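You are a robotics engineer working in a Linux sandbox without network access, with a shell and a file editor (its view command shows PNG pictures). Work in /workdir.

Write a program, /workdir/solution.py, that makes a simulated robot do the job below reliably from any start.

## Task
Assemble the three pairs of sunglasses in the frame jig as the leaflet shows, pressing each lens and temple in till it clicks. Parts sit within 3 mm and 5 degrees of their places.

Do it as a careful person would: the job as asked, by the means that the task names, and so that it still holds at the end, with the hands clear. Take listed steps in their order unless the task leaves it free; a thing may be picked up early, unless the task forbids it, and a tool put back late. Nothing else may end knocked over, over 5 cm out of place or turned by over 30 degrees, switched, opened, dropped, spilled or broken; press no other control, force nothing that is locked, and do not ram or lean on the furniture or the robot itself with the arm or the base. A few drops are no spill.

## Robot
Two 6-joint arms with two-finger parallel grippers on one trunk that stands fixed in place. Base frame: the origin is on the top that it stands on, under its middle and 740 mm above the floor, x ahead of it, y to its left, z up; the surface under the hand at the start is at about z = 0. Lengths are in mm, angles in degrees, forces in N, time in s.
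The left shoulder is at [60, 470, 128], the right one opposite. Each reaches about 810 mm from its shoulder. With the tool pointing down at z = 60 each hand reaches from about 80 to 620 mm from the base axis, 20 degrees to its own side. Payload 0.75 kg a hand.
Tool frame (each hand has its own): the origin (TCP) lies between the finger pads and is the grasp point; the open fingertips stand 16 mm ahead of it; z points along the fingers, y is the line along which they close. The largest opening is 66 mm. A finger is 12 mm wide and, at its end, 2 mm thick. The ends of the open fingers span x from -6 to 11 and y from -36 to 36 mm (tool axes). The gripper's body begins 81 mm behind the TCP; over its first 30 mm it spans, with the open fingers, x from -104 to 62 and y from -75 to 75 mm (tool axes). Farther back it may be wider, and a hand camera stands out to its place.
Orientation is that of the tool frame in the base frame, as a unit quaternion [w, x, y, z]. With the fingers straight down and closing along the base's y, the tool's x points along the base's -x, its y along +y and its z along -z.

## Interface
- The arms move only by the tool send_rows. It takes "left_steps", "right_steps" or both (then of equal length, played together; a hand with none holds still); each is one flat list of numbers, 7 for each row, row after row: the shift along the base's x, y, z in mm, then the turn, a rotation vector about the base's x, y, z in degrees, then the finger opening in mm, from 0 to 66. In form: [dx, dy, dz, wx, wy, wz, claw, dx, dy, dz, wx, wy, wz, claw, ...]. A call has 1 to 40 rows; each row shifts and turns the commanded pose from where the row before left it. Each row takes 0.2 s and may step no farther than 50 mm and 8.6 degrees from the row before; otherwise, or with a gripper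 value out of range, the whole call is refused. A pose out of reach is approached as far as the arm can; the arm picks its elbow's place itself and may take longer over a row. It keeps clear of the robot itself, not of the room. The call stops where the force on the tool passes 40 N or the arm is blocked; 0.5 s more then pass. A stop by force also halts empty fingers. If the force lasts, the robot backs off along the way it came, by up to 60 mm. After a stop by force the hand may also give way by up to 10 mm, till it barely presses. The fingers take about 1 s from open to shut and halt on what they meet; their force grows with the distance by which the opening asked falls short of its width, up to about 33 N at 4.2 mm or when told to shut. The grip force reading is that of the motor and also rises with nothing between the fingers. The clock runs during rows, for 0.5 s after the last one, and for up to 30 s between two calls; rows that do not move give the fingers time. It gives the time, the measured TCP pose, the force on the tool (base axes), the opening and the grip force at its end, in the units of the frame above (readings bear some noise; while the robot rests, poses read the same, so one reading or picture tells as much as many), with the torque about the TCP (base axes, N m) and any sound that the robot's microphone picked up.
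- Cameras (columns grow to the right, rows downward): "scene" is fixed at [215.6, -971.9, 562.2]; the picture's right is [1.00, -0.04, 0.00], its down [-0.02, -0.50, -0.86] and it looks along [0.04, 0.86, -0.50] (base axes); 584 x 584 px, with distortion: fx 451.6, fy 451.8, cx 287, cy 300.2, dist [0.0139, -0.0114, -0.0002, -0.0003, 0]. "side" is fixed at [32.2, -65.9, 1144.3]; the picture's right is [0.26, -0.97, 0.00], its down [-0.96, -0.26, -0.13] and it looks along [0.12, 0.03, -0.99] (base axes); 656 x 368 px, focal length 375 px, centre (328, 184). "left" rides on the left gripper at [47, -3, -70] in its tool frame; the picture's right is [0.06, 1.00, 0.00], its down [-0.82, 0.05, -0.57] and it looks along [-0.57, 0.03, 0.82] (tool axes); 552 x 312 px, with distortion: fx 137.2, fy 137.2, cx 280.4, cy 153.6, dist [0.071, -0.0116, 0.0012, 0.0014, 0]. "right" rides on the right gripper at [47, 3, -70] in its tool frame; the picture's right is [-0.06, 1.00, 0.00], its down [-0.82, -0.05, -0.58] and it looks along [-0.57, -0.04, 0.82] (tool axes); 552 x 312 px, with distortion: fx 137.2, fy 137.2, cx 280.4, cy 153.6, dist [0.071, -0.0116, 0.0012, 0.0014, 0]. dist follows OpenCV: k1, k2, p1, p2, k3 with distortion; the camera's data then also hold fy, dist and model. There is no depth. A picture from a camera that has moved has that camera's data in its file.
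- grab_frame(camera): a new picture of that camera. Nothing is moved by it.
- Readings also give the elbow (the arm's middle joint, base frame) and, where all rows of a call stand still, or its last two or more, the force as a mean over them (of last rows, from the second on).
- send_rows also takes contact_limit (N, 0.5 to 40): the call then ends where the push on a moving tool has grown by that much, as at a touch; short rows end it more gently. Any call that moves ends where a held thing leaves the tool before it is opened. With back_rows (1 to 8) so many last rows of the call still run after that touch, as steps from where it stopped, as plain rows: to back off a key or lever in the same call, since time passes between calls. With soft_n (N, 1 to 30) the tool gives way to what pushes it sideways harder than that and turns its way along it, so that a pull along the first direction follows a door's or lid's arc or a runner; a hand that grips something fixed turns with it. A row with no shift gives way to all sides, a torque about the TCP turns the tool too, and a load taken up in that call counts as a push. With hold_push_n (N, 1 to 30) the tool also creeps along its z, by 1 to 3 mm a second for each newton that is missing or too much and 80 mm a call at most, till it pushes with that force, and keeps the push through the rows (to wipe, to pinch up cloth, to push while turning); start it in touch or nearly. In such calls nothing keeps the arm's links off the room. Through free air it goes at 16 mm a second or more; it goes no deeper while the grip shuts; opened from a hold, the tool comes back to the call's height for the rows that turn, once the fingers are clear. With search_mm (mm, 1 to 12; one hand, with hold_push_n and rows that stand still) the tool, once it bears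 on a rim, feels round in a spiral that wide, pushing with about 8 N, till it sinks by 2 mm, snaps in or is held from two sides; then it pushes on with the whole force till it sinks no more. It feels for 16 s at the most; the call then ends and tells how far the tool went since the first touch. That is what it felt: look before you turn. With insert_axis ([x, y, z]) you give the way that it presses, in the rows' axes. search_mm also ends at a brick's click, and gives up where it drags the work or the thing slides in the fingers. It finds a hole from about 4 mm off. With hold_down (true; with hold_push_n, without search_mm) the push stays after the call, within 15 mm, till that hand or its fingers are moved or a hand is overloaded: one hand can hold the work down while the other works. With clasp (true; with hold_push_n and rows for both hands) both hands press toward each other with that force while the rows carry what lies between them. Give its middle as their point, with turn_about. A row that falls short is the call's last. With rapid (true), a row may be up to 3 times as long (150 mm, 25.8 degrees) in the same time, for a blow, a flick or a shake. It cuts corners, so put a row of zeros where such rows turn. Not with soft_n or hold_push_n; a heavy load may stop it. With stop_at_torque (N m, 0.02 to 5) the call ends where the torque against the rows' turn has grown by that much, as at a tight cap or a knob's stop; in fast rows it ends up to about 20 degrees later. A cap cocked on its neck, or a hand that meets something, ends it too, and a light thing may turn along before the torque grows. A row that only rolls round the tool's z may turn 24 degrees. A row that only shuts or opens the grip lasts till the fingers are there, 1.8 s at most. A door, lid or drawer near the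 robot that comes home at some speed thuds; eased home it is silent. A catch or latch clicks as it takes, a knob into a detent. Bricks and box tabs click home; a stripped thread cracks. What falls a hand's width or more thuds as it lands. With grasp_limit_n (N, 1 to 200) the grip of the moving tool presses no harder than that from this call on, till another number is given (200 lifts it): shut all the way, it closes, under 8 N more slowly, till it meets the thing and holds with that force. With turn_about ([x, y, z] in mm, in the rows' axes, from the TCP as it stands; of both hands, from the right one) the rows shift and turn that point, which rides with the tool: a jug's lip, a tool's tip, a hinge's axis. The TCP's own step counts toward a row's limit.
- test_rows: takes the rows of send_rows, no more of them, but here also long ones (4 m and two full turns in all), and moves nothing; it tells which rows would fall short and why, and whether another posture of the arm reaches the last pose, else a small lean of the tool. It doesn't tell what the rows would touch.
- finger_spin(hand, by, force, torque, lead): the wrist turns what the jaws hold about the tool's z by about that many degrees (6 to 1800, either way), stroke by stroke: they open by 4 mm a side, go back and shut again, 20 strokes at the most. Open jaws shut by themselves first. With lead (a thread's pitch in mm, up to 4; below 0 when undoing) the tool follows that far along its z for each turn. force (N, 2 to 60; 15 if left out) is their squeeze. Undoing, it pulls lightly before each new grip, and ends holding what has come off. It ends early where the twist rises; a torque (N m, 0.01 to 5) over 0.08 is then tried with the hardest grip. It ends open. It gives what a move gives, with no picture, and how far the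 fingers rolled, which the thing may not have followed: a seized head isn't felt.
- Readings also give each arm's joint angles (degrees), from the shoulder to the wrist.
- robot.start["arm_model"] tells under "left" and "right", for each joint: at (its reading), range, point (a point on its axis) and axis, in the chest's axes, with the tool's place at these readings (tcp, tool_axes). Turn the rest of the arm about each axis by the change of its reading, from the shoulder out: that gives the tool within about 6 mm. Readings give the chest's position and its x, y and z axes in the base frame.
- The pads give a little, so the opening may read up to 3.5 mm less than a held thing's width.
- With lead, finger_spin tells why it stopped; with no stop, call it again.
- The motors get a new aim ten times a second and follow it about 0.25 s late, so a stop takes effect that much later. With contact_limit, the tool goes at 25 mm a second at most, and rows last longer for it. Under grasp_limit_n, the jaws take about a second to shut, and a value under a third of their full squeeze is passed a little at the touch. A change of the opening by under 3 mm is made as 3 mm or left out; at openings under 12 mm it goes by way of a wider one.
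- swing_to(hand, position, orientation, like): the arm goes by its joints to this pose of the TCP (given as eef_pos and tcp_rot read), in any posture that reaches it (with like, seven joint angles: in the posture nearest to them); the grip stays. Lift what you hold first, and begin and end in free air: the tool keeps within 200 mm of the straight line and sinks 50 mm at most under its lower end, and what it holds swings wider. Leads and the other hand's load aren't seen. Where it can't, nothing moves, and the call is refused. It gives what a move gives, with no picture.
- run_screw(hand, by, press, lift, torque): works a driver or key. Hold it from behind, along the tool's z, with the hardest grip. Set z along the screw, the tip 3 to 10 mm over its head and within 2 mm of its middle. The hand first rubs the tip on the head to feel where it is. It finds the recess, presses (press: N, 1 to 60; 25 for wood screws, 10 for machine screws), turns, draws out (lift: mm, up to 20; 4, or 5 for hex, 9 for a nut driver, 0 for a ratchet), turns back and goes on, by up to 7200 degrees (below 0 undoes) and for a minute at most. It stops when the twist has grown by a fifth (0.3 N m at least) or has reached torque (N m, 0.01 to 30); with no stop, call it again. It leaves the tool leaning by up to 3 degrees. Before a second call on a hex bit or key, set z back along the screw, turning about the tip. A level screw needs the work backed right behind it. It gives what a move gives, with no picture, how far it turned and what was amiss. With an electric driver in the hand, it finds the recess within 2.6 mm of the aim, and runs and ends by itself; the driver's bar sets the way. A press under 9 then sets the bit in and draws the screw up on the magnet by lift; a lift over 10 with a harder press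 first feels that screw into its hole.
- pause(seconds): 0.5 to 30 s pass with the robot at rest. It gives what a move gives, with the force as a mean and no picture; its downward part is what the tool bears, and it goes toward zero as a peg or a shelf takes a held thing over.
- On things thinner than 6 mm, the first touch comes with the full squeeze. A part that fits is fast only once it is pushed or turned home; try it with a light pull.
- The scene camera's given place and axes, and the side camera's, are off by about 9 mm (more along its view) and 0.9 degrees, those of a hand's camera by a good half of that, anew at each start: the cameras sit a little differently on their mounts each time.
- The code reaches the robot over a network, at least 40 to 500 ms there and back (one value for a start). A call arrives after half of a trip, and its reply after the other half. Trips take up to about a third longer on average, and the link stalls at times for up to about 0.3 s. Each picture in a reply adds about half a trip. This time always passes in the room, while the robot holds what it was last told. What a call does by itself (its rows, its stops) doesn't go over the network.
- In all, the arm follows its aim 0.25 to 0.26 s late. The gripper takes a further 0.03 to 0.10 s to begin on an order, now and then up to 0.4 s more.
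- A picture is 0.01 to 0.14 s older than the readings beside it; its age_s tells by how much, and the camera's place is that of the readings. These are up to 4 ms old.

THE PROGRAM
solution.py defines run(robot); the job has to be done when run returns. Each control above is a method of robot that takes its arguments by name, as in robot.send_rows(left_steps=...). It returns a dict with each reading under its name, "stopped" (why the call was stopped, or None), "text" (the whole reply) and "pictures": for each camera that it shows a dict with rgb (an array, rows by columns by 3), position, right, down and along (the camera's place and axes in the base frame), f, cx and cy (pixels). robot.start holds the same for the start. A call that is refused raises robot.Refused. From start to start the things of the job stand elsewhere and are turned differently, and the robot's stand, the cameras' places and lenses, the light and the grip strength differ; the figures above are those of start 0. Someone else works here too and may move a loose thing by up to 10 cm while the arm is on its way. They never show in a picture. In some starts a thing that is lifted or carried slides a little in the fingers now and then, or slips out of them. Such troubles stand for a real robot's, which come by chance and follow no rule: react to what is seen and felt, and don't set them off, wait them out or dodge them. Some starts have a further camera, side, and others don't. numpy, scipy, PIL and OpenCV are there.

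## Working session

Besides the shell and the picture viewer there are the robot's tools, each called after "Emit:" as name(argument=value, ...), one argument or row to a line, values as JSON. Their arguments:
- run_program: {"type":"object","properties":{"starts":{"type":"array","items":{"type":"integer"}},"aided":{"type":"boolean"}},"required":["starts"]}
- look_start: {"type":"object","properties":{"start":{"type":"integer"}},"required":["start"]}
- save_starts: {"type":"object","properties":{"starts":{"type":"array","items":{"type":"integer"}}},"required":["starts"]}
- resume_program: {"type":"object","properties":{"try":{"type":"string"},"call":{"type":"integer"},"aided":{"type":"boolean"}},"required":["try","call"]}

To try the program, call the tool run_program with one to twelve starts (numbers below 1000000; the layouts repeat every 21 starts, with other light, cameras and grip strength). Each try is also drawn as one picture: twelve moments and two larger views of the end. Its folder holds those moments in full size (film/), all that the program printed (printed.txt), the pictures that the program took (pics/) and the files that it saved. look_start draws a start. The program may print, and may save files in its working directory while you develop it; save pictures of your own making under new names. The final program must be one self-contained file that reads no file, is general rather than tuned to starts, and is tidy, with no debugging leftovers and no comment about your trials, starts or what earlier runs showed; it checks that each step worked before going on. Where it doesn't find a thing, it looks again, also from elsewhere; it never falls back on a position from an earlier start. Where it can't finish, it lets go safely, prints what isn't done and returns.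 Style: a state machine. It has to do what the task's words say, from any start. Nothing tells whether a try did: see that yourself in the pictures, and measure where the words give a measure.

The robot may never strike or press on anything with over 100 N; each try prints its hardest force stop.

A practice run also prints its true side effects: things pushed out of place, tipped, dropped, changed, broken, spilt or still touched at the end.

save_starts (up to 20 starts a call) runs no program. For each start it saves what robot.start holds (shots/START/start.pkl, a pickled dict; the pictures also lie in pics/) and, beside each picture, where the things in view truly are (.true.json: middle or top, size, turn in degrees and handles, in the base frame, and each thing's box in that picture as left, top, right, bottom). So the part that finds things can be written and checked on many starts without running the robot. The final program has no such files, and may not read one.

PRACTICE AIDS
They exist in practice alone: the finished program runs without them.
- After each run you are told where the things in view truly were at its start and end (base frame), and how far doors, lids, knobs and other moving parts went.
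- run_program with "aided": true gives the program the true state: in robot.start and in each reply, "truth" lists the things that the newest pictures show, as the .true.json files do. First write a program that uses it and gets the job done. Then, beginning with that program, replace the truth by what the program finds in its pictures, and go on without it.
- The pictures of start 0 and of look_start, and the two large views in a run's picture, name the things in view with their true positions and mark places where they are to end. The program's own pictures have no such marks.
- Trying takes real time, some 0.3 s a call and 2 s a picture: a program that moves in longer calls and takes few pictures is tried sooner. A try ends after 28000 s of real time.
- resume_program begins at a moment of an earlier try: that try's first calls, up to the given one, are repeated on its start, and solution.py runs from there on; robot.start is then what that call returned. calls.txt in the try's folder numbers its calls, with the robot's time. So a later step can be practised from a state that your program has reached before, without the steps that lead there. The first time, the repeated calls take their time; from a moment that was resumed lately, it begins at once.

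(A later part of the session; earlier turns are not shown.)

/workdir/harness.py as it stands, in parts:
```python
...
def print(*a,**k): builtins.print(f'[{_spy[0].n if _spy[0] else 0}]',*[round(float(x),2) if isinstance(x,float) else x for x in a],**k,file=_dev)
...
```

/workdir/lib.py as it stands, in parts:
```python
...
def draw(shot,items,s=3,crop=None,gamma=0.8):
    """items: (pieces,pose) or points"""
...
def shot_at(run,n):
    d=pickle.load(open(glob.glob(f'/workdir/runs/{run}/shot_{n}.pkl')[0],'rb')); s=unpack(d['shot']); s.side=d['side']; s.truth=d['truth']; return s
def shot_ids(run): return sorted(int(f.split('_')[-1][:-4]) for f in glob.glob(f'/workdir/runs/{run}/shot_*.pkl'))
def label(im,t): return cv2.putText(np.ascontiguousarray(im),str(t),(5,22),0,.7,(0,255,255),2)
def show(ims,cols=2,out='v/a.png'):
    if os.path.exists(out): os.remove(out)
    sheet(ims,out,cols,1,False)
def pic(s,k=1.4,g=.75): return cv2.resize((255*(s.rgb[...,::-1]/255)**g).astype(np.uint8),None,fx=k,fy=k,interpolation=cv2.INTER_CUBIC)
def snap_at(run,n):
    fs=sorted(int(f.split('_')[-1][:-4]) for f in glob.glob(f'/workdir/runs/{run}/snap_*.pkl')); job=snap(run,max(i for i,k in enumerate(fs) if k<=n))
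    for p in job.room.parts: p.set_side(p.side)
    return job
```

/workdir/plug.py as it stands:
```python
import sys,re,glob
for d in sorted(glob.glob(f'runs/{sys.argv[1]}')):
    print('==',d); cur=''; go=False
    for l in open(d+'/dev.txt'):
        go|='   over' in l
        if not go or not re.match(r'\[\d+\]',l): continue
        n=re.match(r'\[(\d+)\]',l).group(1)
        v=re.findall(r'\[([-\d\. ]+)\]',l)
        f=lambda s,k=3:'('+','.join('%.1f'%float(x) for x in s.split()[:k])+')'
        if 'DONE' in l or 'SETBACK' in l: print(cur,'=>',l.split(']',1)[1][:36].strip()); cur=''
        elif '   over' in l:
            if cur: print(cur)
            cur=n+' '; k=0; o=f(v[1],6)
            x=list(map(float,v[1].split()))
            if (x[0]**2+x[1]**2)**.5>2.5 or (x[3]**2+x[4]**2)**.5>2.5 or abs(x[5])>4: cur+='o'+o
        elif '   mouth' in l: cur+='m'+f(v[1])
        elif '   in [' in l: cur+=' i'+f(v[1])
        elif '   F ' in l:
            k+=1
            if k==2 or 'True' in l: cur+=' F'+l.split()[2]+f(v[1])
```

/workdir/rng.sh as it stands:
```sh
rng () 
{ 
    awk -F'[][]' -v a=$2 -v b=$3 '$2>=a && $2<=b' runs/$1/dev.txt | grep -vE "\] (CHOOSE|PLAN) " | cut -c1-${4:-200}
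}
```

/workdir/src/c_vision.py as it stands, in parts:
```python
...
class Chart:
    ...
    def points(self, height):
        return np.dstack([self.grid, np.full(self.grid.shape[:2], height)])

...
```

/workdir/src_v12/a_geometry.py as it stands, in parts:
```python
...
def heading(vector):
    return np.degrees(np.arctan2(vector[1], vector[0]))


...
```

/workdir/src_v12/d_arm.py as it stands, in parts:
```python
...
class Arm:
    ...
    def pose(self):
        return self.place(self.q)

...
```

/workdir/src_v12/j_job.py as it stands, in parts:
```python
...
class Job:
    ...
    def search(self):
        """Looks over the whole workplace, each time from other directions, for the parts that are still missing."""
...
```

```bash
cd /workdir && python - <<'E'
import glob,re,numpy as np
ok=[];bad=[]
for f in glob.glob('runs/04[57]_*/dev.txt'):
    st=None;z=[]
    for l in open(f):
        m=re.match(r'\[\d+\] ([A-Z_]+) t',l)
        if m:
            if st=='PRESS' and z: (ok if m.group(1)=='WITHDRAW' else bad).append(min(z))
            st=m.group(1);z=[]
        if st=='PRESS' and '   F ' in l and 'False' in l: z.append(float(l.split('[')[2].split(']')[0].split()[2]))
print(np.percentile(ok,[0,2,10,50,90,100]).round(1),len(ok)); print(np.round(sorted(bad),1))
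E
python plug.py '047_*' | cut -c1-170 | awk 'NR<=75'
```

```text
[-2.4 -2.2 -1.6 -0.9 -0.3  1.3] 93
[-6.3 -1.7 -1.4 -0.7  0.5  0.6  1.   1.3  1.7  1.9]
== runs/047_start64
631 m(-1.4,-0.7,0.8)
642 m(0.6,0.1,-0.3) i(-0.7,-0.6,-1.1) i(-0.1,-0.2,-1.9) i(-0.1,-0.3,-2.9) F6(0.1,-0.8,-5.2) F15(0.3,-0.6,-6.5) => DONE the red pair's left temple
 => SETBACK the front is not seen in it
 => DONE the brown pair's front
725 m(-0.5,0.2,0.5) i(-0.1,-0.8,-0.2) i(0.1,-0.6,-0.2) i(0.4,-0.4,-0.1) F6(0.0,-1.4,-4.9) F9(0.2,-1.4,-6.0) => DONE the brown pair's left temple
783 m(-0.2,0.2,-0.4) i(-0.7,-0.6,0.5) i(-0.9,-0.6,-0.6) i(-0.5,-0.8,-1.5) F6(-1.1,-1.9,-4.7) F15(-0.8,-3.3,-5.8) => DONE the black pair's left temple
821 m(-0.2,0.2,-0.1) i(0.9,0.2,-0.1) i(1.1,0.3,-0.4) i(1.5,1.0,-0.6) F6(2.4,1.6,-0.5)
840 m(-0.7,-0.4,-2.4)
858 m(-0.0,0.5,0.2) i(-0.3,-0.8,-0.7) i(-0.4,-0.7,-1.0) i(-0.5,-0.8,-1.4) F6(-0.8,-1.7,-4.5) F12(-0.6,-1.8,-5.8) => DONE the red pair's right temple
896 o(1.6,1.1,-4.7,0.5,-0.9,-4.6)
905 m(0.3,0.2,0.2) i(-0.1,-0.7,-0.5) i(0.2,-0.5,-1.6) i(-0.1,-0.8,-3.3) F6(0.1,-1.3,-4.8) F12(-0.1,-1.7,-5.9) => DONE the brown pair's right temple
948 m(-0.1,0.7,0.3) i(0.3,-0.0,0.1) i(0.4,0.1,-0.7) i(0.7,0.4,-0.7) F6(-0.1,-1.1,-4.3) F15(-0.0,-2.1,-5.2) => DONE the black pair's right temple
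== runs/047_start66
986 m(-1.3,-1.7,0.6)
1002 m(0.9,0.6,0.7)
1016 m(-1.0,-0.5,-1.8)
1030 m(0.3,-0.7,-1.8) i(-0.1,-0.5,1.6) i(0.4,-0.2,1.6) i(0.2,-0.3,0.5) F6(-0.1,-1.0,-4.7) F18(-0.0,-2.2,-6.0) => DONE the red pair's left temple
1074 m(-1.1,-0.5,1.1)
1089 m(-0.9,-2.1,0.4)
1105 m(0.1,-1.7,0.7)
1124 m(0.5,0.3,0.9) i(-0.2,-1.1,-2.1) F6(-0.6,-1.3,-4.3) F18(-2.6,-3.6,-6.1) => DONE the brown pair's left temple
1177 m(-0.1,0.5,0.9) i(0.1,-0.6,-0.5) i(0.3,-0.4,-0.4) i(0.3,-0.2,-0.4) F6(-0.0,-1.3,-4.6) F15(-0.3,-1.3,-5.7) => DONE the black pair's left temple
1215 m(0.2,-0.2,-1.4) i(-0.1,-0.1,2.5) i(-0.1,-0.2,2.2) i(0.4,-0.5,2.1) F6(0.0,-2.0,-3.0) F21(-0.0,-2.9,-5.1) => DONE the red pair's right temple
1253 m(-0.7,-0.7,-0.4)
1267 m(-1.9,1.2,0.1)
1282 m(0.1,0.1,-0.4) i(-0.4,-0.7,-0.1) i(-0.0,-0.3,-0.6) i(0.4,-0.3,-0.5) F6(0.7,-0.9,-3.9) F15(0.7,-0.8,-5.0) => DONE the brown pair's right temple
1325 m(-0.9,-0.1,-0.1)
1339 m(-0.4,0.2,0.0) i(-0.0,-0.7,0.6) i(0.1,-0.9,-0.2) i(-0.2,-0.8,-1.6) F6(-0.6,-1.4,-4.2) F15(0.0,-2.1,-5.4) => DONE the black pair's right temple
== runs/047_start68
648 m(-0.5,-0.7,-0.1)
663 m(0.3,0.2,-0.2) i(0.0,-0.5,-0.1) i(-0.1,-0.6,-1.2) i(0.1,-0.4,-1.4) F6(-0.1,-0.6,-4.5) F18(0.2,0.1,-5.8) => DONE the red pair's left temple
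720 m(-1.3,-0.3,1.7)
734 m(-0.5,0.1,-0.2) i(0.5,-0.3,0.8) i(0.4,-0.1,-0.8) i(0.6,0.4,-0.9) F6(-0.2,0.1,-4.1) F15(-0.2,-0.7,-5.4) => DONE the brown pair's left temple
800 m(-0.1,1.1,-0.1)
820 m(0.2,0.2,-0.2) i(-0.3,-0.7,-0.5) i(-0.3,-0.5,-1.9) i(-0.0,-0.4,-3.8) F6(-0.1,-0.7,-4.3) F12(-0.1,-0.9,-5.4) => DONE the black pair's left temple
886 m(-0.1,-0.1,-0.1) i(0.2,-0.2,0.4) i(0.4,0.0,-0.1) i(0.5,0.3,-0.1) F6(-0.1,-1.1,-4.2) F18(0.7,-1.3,-5.8) => DONE the red pair's right temple
924 o(-0.6,0.0,-6.4,1.4,-0.6,-5.5)
935 m(0.3,-0.0,-0.2) i(-0.6,-0.6,-0.8) i(-0.6,-0.6,-2.7) F6(-0.8,-1.1,-4.1) F12(-1.1,-1.4,-5.3) => DONE the brown pair's right temple
996 o(0.9,-0.1,-6.1,-0.2,-0.3,-5.1)
1006 m(0.2,0.7,0.5) i(-1.2,-1.0,-0.6) i(-1.3,-0.4,-1.3) i(-1.6,-0.8,-3.5) F6(-2.0,-1.3,-4.7) F15(-1.5,-3.1,-5.6) => DONE the black pair's right temple
== runs/047_start69
601 m(-0.5,-0.5,0.6) i(0.5,0.9,-0.1) i(0.6,0.7,-0.6) i(0.9,0.9,-0.6) F6(0.7,0.8,-1.1) F12(-0.7,-0.9,-5.9) => DONE the red pair's left temple
 => SETBACK a temple is no longer where
 => SETBACK a temple does not sit in th
725 m(-1.0,1.3,1.7)
739 m(-0.8,1.2,0.9)
758 m(-0.1,0.9,0.2)
776 m(-0.9,0.7,0.7)
795 m(0.3,0.3,0.3) i(-1.3,0.3,0.2) i(-1.7,0.4,-0.7) i(-1.6,0.4,-1.0) F6(-0.9,0.7,-1.4)
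814 m(0.3,0.0,0.0) i(-0.2,-0.4,0.3) i(-0.2,-0.3,-0.3) i(-0.1,-0.3,-1.5) F6(-0.4,-0.4,-4.5) F15(-0.4,-0.9,-5.9) => DONE the brown pair's left temple
856 m(0.7,0.5,-0.6)
872 m(-1.2,-0.8,-0.5)
887 m(1.5,0.4,0.1)
905 m(0.5,-0.2,0.5) i(0.3,-0.2,-1.2) i(0.3,0.3,-1.2) i(-0.1,0.6,-1.4) F6(-0.1,0.4,-4.6) F15(-0.4,-1.1,-5.9) => DONE the black pair's left temple
947 m(-1.5,0.5,1.2)
960 m(0.7,0.4,0.7) i(-0.7,-0.6,-1.7) i(-0.8,-0.2,-3.6) F6(-0.1,0.2,-4.8) F18(-0.1,-0.5,-6.0) => DONE the red pair's right temple
996 m(0.0,0.5,-0.1) i(-0.1,-0.8,-0.8) i(-0.2,-0.6,-2.3) F6(0.1,-0.5,-4.7) F12(0.0,-0.9,-5.6) => DONE the brown pair's right temple
1031 m(0.4,0.8,-0.5)
1048 m(0.0,-0.1,-1.1) i(0.0,-0.3,2.0) i(-0.2,-0.5,1.7) i(-0.1,-0.4,1.2) F6(-0.4,-1.6,-0.4)
1072 m(-0.4,0.2,0.0) i(0.4,-0.4,-0.1) i(0.5,-0.2,-2.5) F6(0.9,-0.2,-3.8) F12(0.8,-0.7,-5.2) => DONE the black pair's right temple
== runs/047_start73
702 m(-0.1,-0.1,-0.2) i(0.2,-0.2,1.0) i(0.1,-0.2,-0.2) i(0.2,-0.0,-0.1) F6(0.2,-1.0,-5.0) F18(-0.1,-1.6,-6.4) => DONE the red pair's left temple
741 o(0.9,-2.6,-6.9,-1.1,0.5,-2.7)
752 m(0.1,0.1,0.6) i(-0.1,-0.3,0.3) i(0.1,-0.2,-0.7) i(0.3,0.1,-0.7) F6(-0.3,-1.1,-4.5) F15(-0.4,-1.6,-5.3) => DONE the brown pair's left temple
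787 m(0.2,-0.1,-0.4) i(-0.1,-0.3,-0.1) i(0.1,-0.6,-1.5) i(-0.2,-0.6,-4.1) F6(-0.0,-0.3,-4.7) F15(-0.3,-0.9,-5.9) => DONE the black pair's left temple
829 o(-0.2,-2.4,-5.6,-0.1,-1.4,-4.3)
838 m(-0.0,-0.1,0.1) i(-0.1,-0.1,0.1) i(0.7,0.4,-0.6) i(1.2,0.9,-0.4) F6(1.6,1.4,-0.7)
864 m(0.0,-0.8,-0.4) i(-1.0,-0.6,-0.6) i(-0.7,-0.2,-1.8) i(-0.7,-0.3,-3.7) F6(-0.7,-0.3,-4.4) F12(-0.2,-0.7,-5.5) => DONE the red pair's right temple
899 m(0.0,0.2,-0.4) i(-0.7,-0.4,0.1) i(-0.7,-0.6,-1.1) i(-0.9,-0.5,-2.6) F6(-0.6,-0.7,-4.2) F15(-0.9,-0.5,-5.1) => DONE the brown pair's right temple
961 m(0.2,0.1,-0.3) i(-0.2,-0.4,0.2) i(-0.0,-0.2,-0.3) i(-0.2,-0.2,-0.9) F6(-0.1,-0.6,-1.2) F12(-0.7,-3.1,-5.9) => DONE the black pair's right temple
== runs/047_start75
596 m(-1.3,-0.0,-0.2)
606 m(0.3,0.3,2.0) i(-0.1,-0.7,-2.3) F6(0.2,-0.7,-4.2) F15(0.2,-0.9,-5.4) => DONE the red pair's left temple
639 m(-0.2,-0.4,-0.3) i(0.2,-0.2,-0.9) i(0.5,0.2,-1.4) i(0.6,0.5,-1.3) F6(0.7,0.9,-1.4)
```

```bash
cd /workdir && cat runs/0[34]*/dev.txt | grep -E "   (shut|taken) " | awk '{print $2,$3}' | awk '$2<9' | sort | uniq -c | sort -k2,2 -k3,3n | awk '{printf "%s:%s×%s ",$2,$3,$1}'; echo; . ./rng.sh; rng 047_start69 640 680 170 | grep -v " F "; rng 047_start64 248 275 170
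```

```text
shut:0.0×26 shut:2.7×6 shut:2.9×6 shut:3.1×1 shut:4.0×2 shut:4.1×2 shut:4.2×3 shut:4.3×1 shut:4.5×2 shut:4.7×2 shut:4.8×3 shut:4.9×3 shut:5.0×2 shut:5.1×2 shut:5.2×2 shut:5.3×1 shut:5.4×3 shut:5.5×3 shut:5.6×6 shut:5.7×2 shut:5.8×6 shut:5.9×2 shut:6.0×15 shut:6.1×5 shut:6.2×7 shut:6.3×25 shut:6.4×67 shut:6.5×102 shut:6.6×42 shut:6.7×13 shut:6.8×13 shut:6.9×3 shut:7.0×10 shut:7.3×2 shut:7.4×1 shut:8.5×1 taken:4.8×2 taken:4.9×1 taken:5.0×8 taken:5.1×3 taken:5.2×2 taken:5.3×1 taken:5.6×1 
[644]    inspect red temple -1 [638, 640, 642, 644] 0.9 [-243.49 -174.93    3.72] moved 2.6
[644]    known 1.81 -0.24 -1
[644]    for the brown pair's left temple : assemble brown temple 1 [-104.23 -410.45    1.65] right cost 0.4 open 22.16 [ -0.   -14.47  44.92] [ 0.    0.92 -0.39] []
[644] PICK t 1158.8 cpu 63.29
[646]    hover 646 0.43 109 [1.89 1.3  0.34 0.61 0.02 1.71]
[646] SETBACK a temple is no longer where it was ['  File "solution.py", line 1767, in run', '    state = state()']
[646] RECOVER t 1164.5 cpu 63.42
[648] INSPECT t 1167.5 cpu 63.43
[657]    inspect brown temple 1 [650, 652, 655, 657] 0.5 [-104.93 -404.39   -2.94] moved 7.63
[657]    known 1.02 0.12 -1
[657]    for the brown pair's left temple : assemble brown temple 1 [-104.93 -404.39   -2.94] right cost 0.4 open 22.16 [ -0.   -14.47  44.92] [ 0.    0.92 -0.39] []
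[657] PICK t 1190.1 cpu 64.55
[659]    hover 659 0.66 87 [-0.2   1.68  0.18  0.72 -0.19 -0.1 ]
[660]    descend [-0.43 -1.35 -1.28] [ 0.29 -0.12 -0.32] 3.13
[661]    down [-0.51  0.69  1.2 ] -2.04
[662]    shut 5.6
[664]    in hand 664 0.47 0.37 80 5.2 [-1.72 -2.61  2.17 -0.12 -6.75 -2.63]
[664] PLUG_IN t 1207.9 cpu 65.01
[666]    in hand 666 0.51 0.49 83 5.2 [-0.47 -0.26  2.01 -0.71 -6.75 -0.45]
[668]    descend [ -1.81  -5.37 -17.45] [-1.32  1.03 -0.26] 0.75
[670]    descend [  0.06  -4.99 -16.25] [-1.25  1.29 -0.51] 0.66
[672]    descend [  0.13  -5.13 -14.96] [-1.2   1.22 -0.38] 0.6
[674]    descend [  1.24  -5.36 -12.5 ] [-0.9   0.78 -0.33] 0.79
[675]    front 675 0.92 14 [-0.79 -0.01  0.01  0.01  0.02  0.01]
[676]    front 676 0.92 136 [-0.44 -1.18 -0.25 -0.33  0.34 -0.03]
[676]    plug 0.42 150 [-1.35  6.47 -0.74  5.44  1.29 -0.3 ] [-146.3    16.88   28.07]
[676] SETBACK a temple does not sit in the fingers as it should ['    mouth = measure_plug(room, arm, front, watch is not None) @ socket', '            ~~~~~~~~~~~~^^^^^^
[676] RECOVER t 1232.5 cpu 65.66
[680] SET_DOWN t 1241.3 cpu 65.78
[680]    place [-205.   -310.62    4.62] 120.0
[251]    inspect brown front -1 [247, 249, 251] 0.71 [ 0.55 -0.36 14.88] moved 0.5
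[251]    known 0.97 0.0 1
[251]    seated? [-0.23 -0.32 -0.28  0.69  0.1  -0.01]
[251] DONE the brown pair's front
[251]    for the black pair's front : assemble black front -1 [-153.43   73.96    3.31] left cost 1.83 open 58.0 [-0.4  38.09 18.94] [ 0.   -0.41 -0.91] []
[251] PICK t 471.9 cpu 45.0
[255]    hover 255 0.93 268 [ 0.67 -0.33 -1.07 -0.08  0.74  0.14]
[256]    descend [0.59 0.34 0.02] [-0.    0.02 -0.19] 3.16
[257]    down [ 0.24 -0.6   8.34] -0.87
[258]    shut 0.0
[261] SETBACK the fingers did not get hold of a front ['  File "solution.py", line 1767, in run', '    state = state()']
[261] RECOVER t 494.8 cpu 45.43
[263] INSPECT t 497.4 cpu 45.44
[269]    inspect black front -1 [265, 267, 269] 0.77 [-163.95   74.48    3.13] moved 11.3
[269]    known 0.5 0.0 1
[269]    for the black pair's front : assemble black front -1 [-163.95   74.48    3.13] left cost 0.0 open 58.0 [-0.4 30.9 16.9] [ 0. -0. -1.] []
[269] PICK t 507.3 cpu 46.17
[271]    hover 271 0.93 277 [-0.2  -0.35 -1.96 -0.18  0.4  -0.28]
[272]    descend [0.23 0.23 0.79] [ 0.07 -0.06  0.2 ] 2.02
[273]    down [ 0.08 -0.15  1.28] -2.24
[274]    shut 45.9
```

```bash
cd /workdir && cat > t72.py <<'E'
from lib import *
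run='047_start69'
job=snap_at(run,658); p=[p for p in job.room.loose if p.kind=='temple' and p.colour=='brown' and p.side==1][0]
ims=[]
for n in (646,650,652,655,657,659):
    s=shot_at(run,n); ims.append(label(draw(s,[p.points[::2]],2,(300,190)),n))
for n in (664,675,676): ims.append(label(cv2.resize(pic(shot_at(run,n),1.2),(600,380)),n))
show(ims,3)
for q in job.room.loose: print(q,q.middle,q.quality,q.known,heading(q.pose[:3,2]),q.face)
for n in (5,644,659):
  print([(t['name'][:11],t['centre'],t['yaw'],t['tilt']) for t in shot_at(run,min(i for i in shot_ids(run) if i>=n)).truth if 'brown left' in t['name']])
E
python t72.py; grep "inspect.*temple" runs/047_start69/dev.txt | head -12 | cut -c1-120
```

```text
black temple 1 [-174.61 -210.56    2.96] 0.7229896848912593 True 102.52245632069084 -1
black temple -1 [  87.4  -444.62    2.21] 0.9660823302197429 True -49.79280155806721 -1
red temple -1 [-243.49 -174.93    3.72] 0.9045197056367236 True 121.04072161534546 -1
brown temple -1 [-183.03 -103.81    3.17] 0.9477194032092329 True 120.0158146754604 -1
brown temple 1 [-104.93 -404.39   -2.94] 0.5038565929943292 True 105.33225172570528 -1
[('brown left-', [282.0, -417.0, 5.0], 9.0, 91)]
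[('brown left-', [284.0, -415.0, 4.0], 0.0, 93)]
[('brown left-', [284.0, -415.0, 4.0], 0.0, 93)]
[126]    inspect None temple -1 [120, 122, 124, 126] 0.89 [ 170.32 -284.11    2.67] moved 1.05
[134]    inspect None temple -1 [128, 130, 132, 134] 0.72 [-174.61 -210.56    2.96] moved 1.29
[142]    inspect None temple -1 [136, 138, 140, 142] 0.97 [  87.4  -444.62    2.21] moved 3.95
[150]    inspect None temple -1 [144, 146, 148, 150] 0.71 [-144.6  -358.38    4.48] moved 0.97
[158]    inspect None temple -1 [152, 154, 156, 158] 0.7 [ 159.18 -277.15    5.35] moved 5.31
[167]    inspect None temple -1 [160, 162, 164, 167] 0.55 [-104.23 -410.45    1.65] moved 5.04
[579]    inspect brown temple -1 [573, 575, 577, 579] 0.95 [-183.03 -103.81    3.17] moved 3.83
[644]    inspect red temple -1 [638, 640, 642, 644] 0.9 [-243.49 -174.93    3.72] moved 2.6
[657]    inspect brown temple 1 [650, 652, 655, 657] 0.5 [-104.93 -404.39   -2.94] moved 7.63
[695]    inspect brown temple 1 [689, 691, 693, 695] 0.29 [-241.13 -251.64    6.21] moved 4.17
[703]    inspect brown temple 1 [697, 699, 701, 703] 0.99 [-216.14 -280.13    2.96] moved 0.76
```

View /workdir/v/a.png

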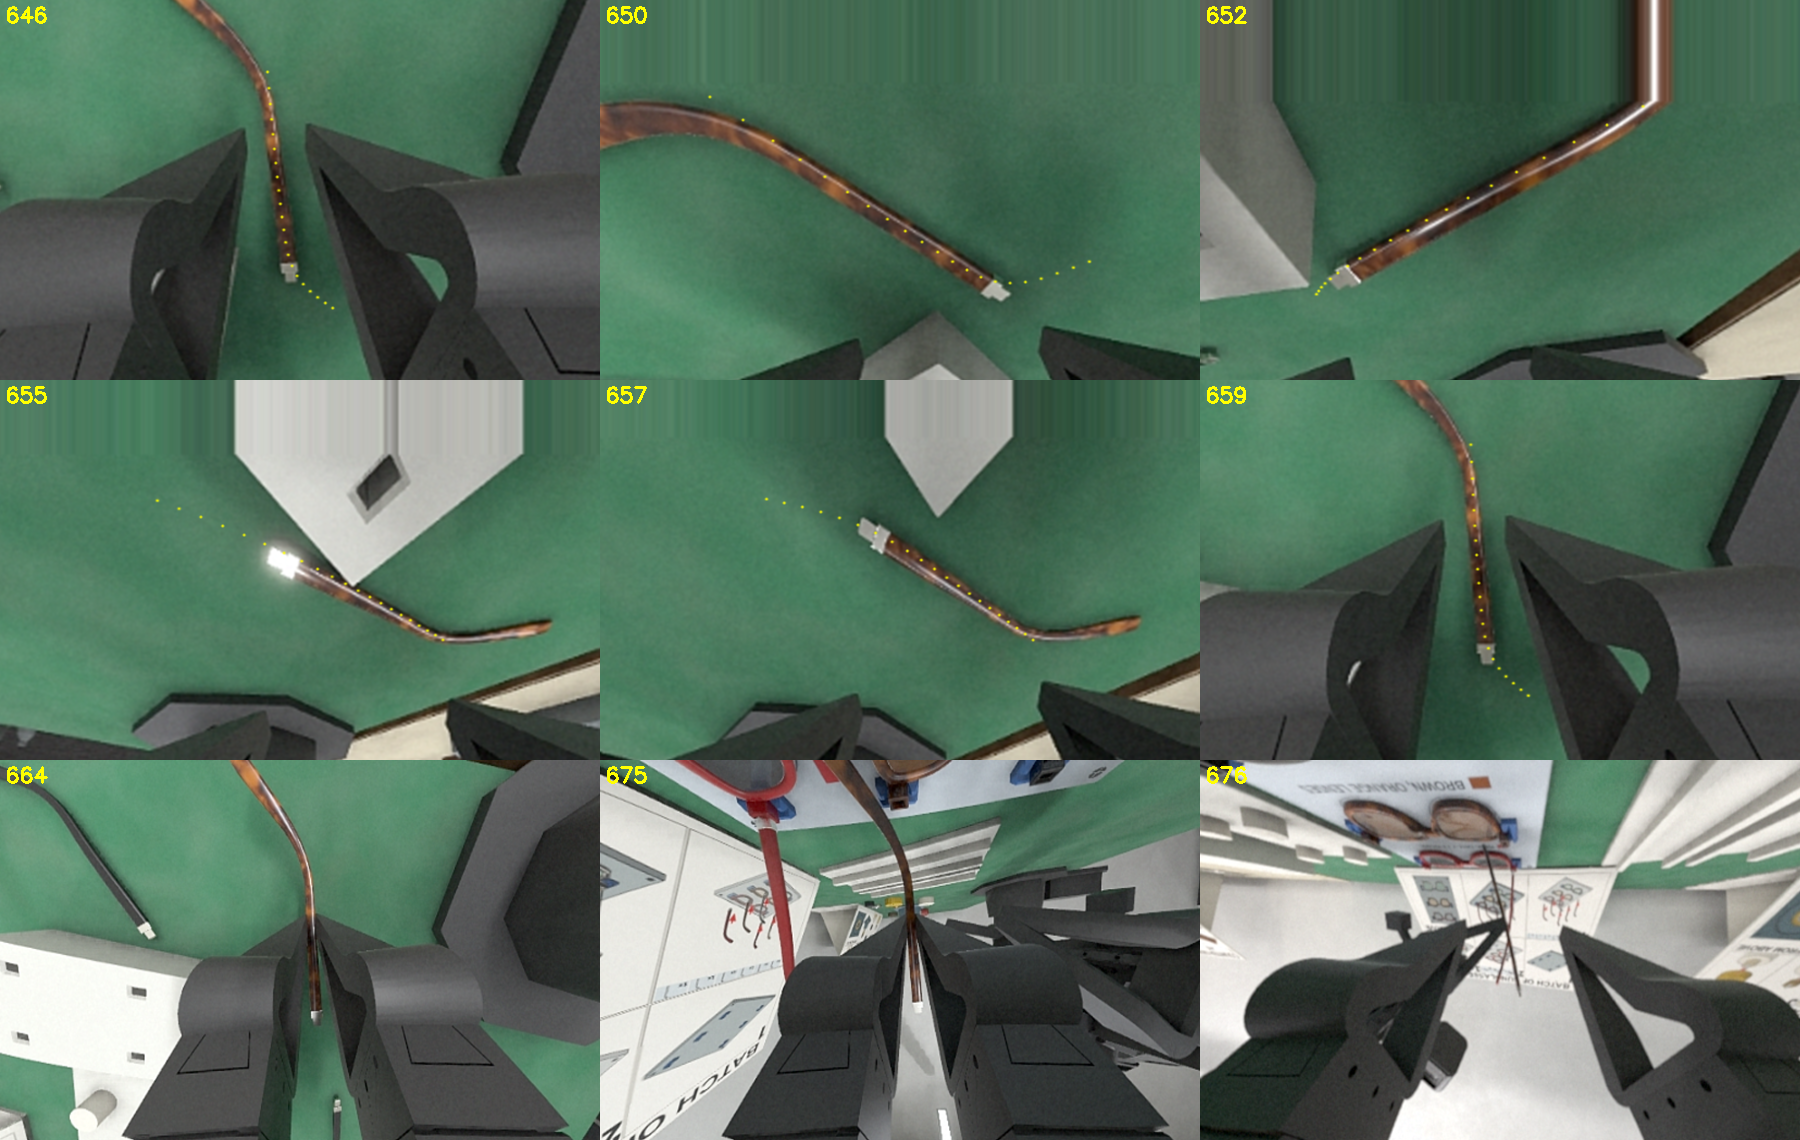

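```bash
cd /workdir && python - <<'E'
import glob,re,numpy as np
rows=[];hov=[]
for f in glob.glob('runs/04[2-7]_*/dev.txt'):
    st=None;last=None;kind=None
    for l in open(f):
        m=re.match(r'\[(\d+)\] ([A-Z_]+) t',l)
        if m: st=m.group(2); first=True
        m2=re.search(r' : (assemble|set aside|turn over) \w+ (\w+)',l)
        if m2: kind=m2.group(2)
        if '   hover' in l and kind=='temple': hov.append(float(l.split()[3]))
        if '   in hand' in l:
            s=float(l.split()[4])
            if st=='PLUG_IN' and first: rows.append((max(s,last),last,s,f[5:17],l.split()[0])); first=False
            last=s
rows.sort(); print(len(rows)); print(rows[:8]); print(np.sort([r[1] for r in rows])[:12],np.sort([r[2] for r in rows])[:12]); print(np.sort(hov)[:25])
q=[float(l.split(']')[2].split()[0]) for f in glob.glob('runs/047_*/dev.txt') for l in open(f) if re.search('inspect \w+ temple',l)]
print(np.percentile(q,[5,10,20,30,50,80]),len(q))
E
cat > t72.py <<'E'
from lib import *
run='047_start79'
job=snap_at(run,816); p=[p for p in job.room.loose if p.kind=='temple' and p.colour=='brown'][0]
show([label(draw(shot_at(run,n),[p.points[::2]],1.4),n) for n in (807,810,813,815)],2)
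E
python t72.py
```

```text
99
[(0.51, 0.47, 0.51, '047_start69/', '[666]'), (0.67, 0.67, 0.61, '045_start48/', '[1195]'), (0.78, 0.78, 0.74, '045_start41/', '[652]'), (0.83, 0.81, 0.83, '045_start40/', '[918]'), (0.84, 0.84, 0.79, '045_start60/', '[1071]'), (0.85, 0.85, 0.77, '047_start81/', '[754]'), (0.85, 0.85, 0.85, '047_start79/', '[648]'), (0.88, 0.88, 0.84, '047_start64/', '[669]')]
[0.47 0.67 0.72 0.72 0.78 0.8  0.81 0.81 0.84 0.84 0.85 0.85] [0.51 0.61 0.65 0.73 0.74 0.77 0.79 0.79 0.79 0.8  0.8  0.81]
[0.24 0.26 0.43 0.52 0.66 0.67 0.72 0.73 0.75 0.77 0.79 0.82 0.82 0.82
 0.84 0.85 0.85 0.86 0.87 0.87 0.87 0.88 0.88 0.88 0.88]
[0.4675 0.656  0.724  0.771  0.89   0.98  ] 108<stdin>:16: SyntaxWarning: invalid escape sequence '\w'
```

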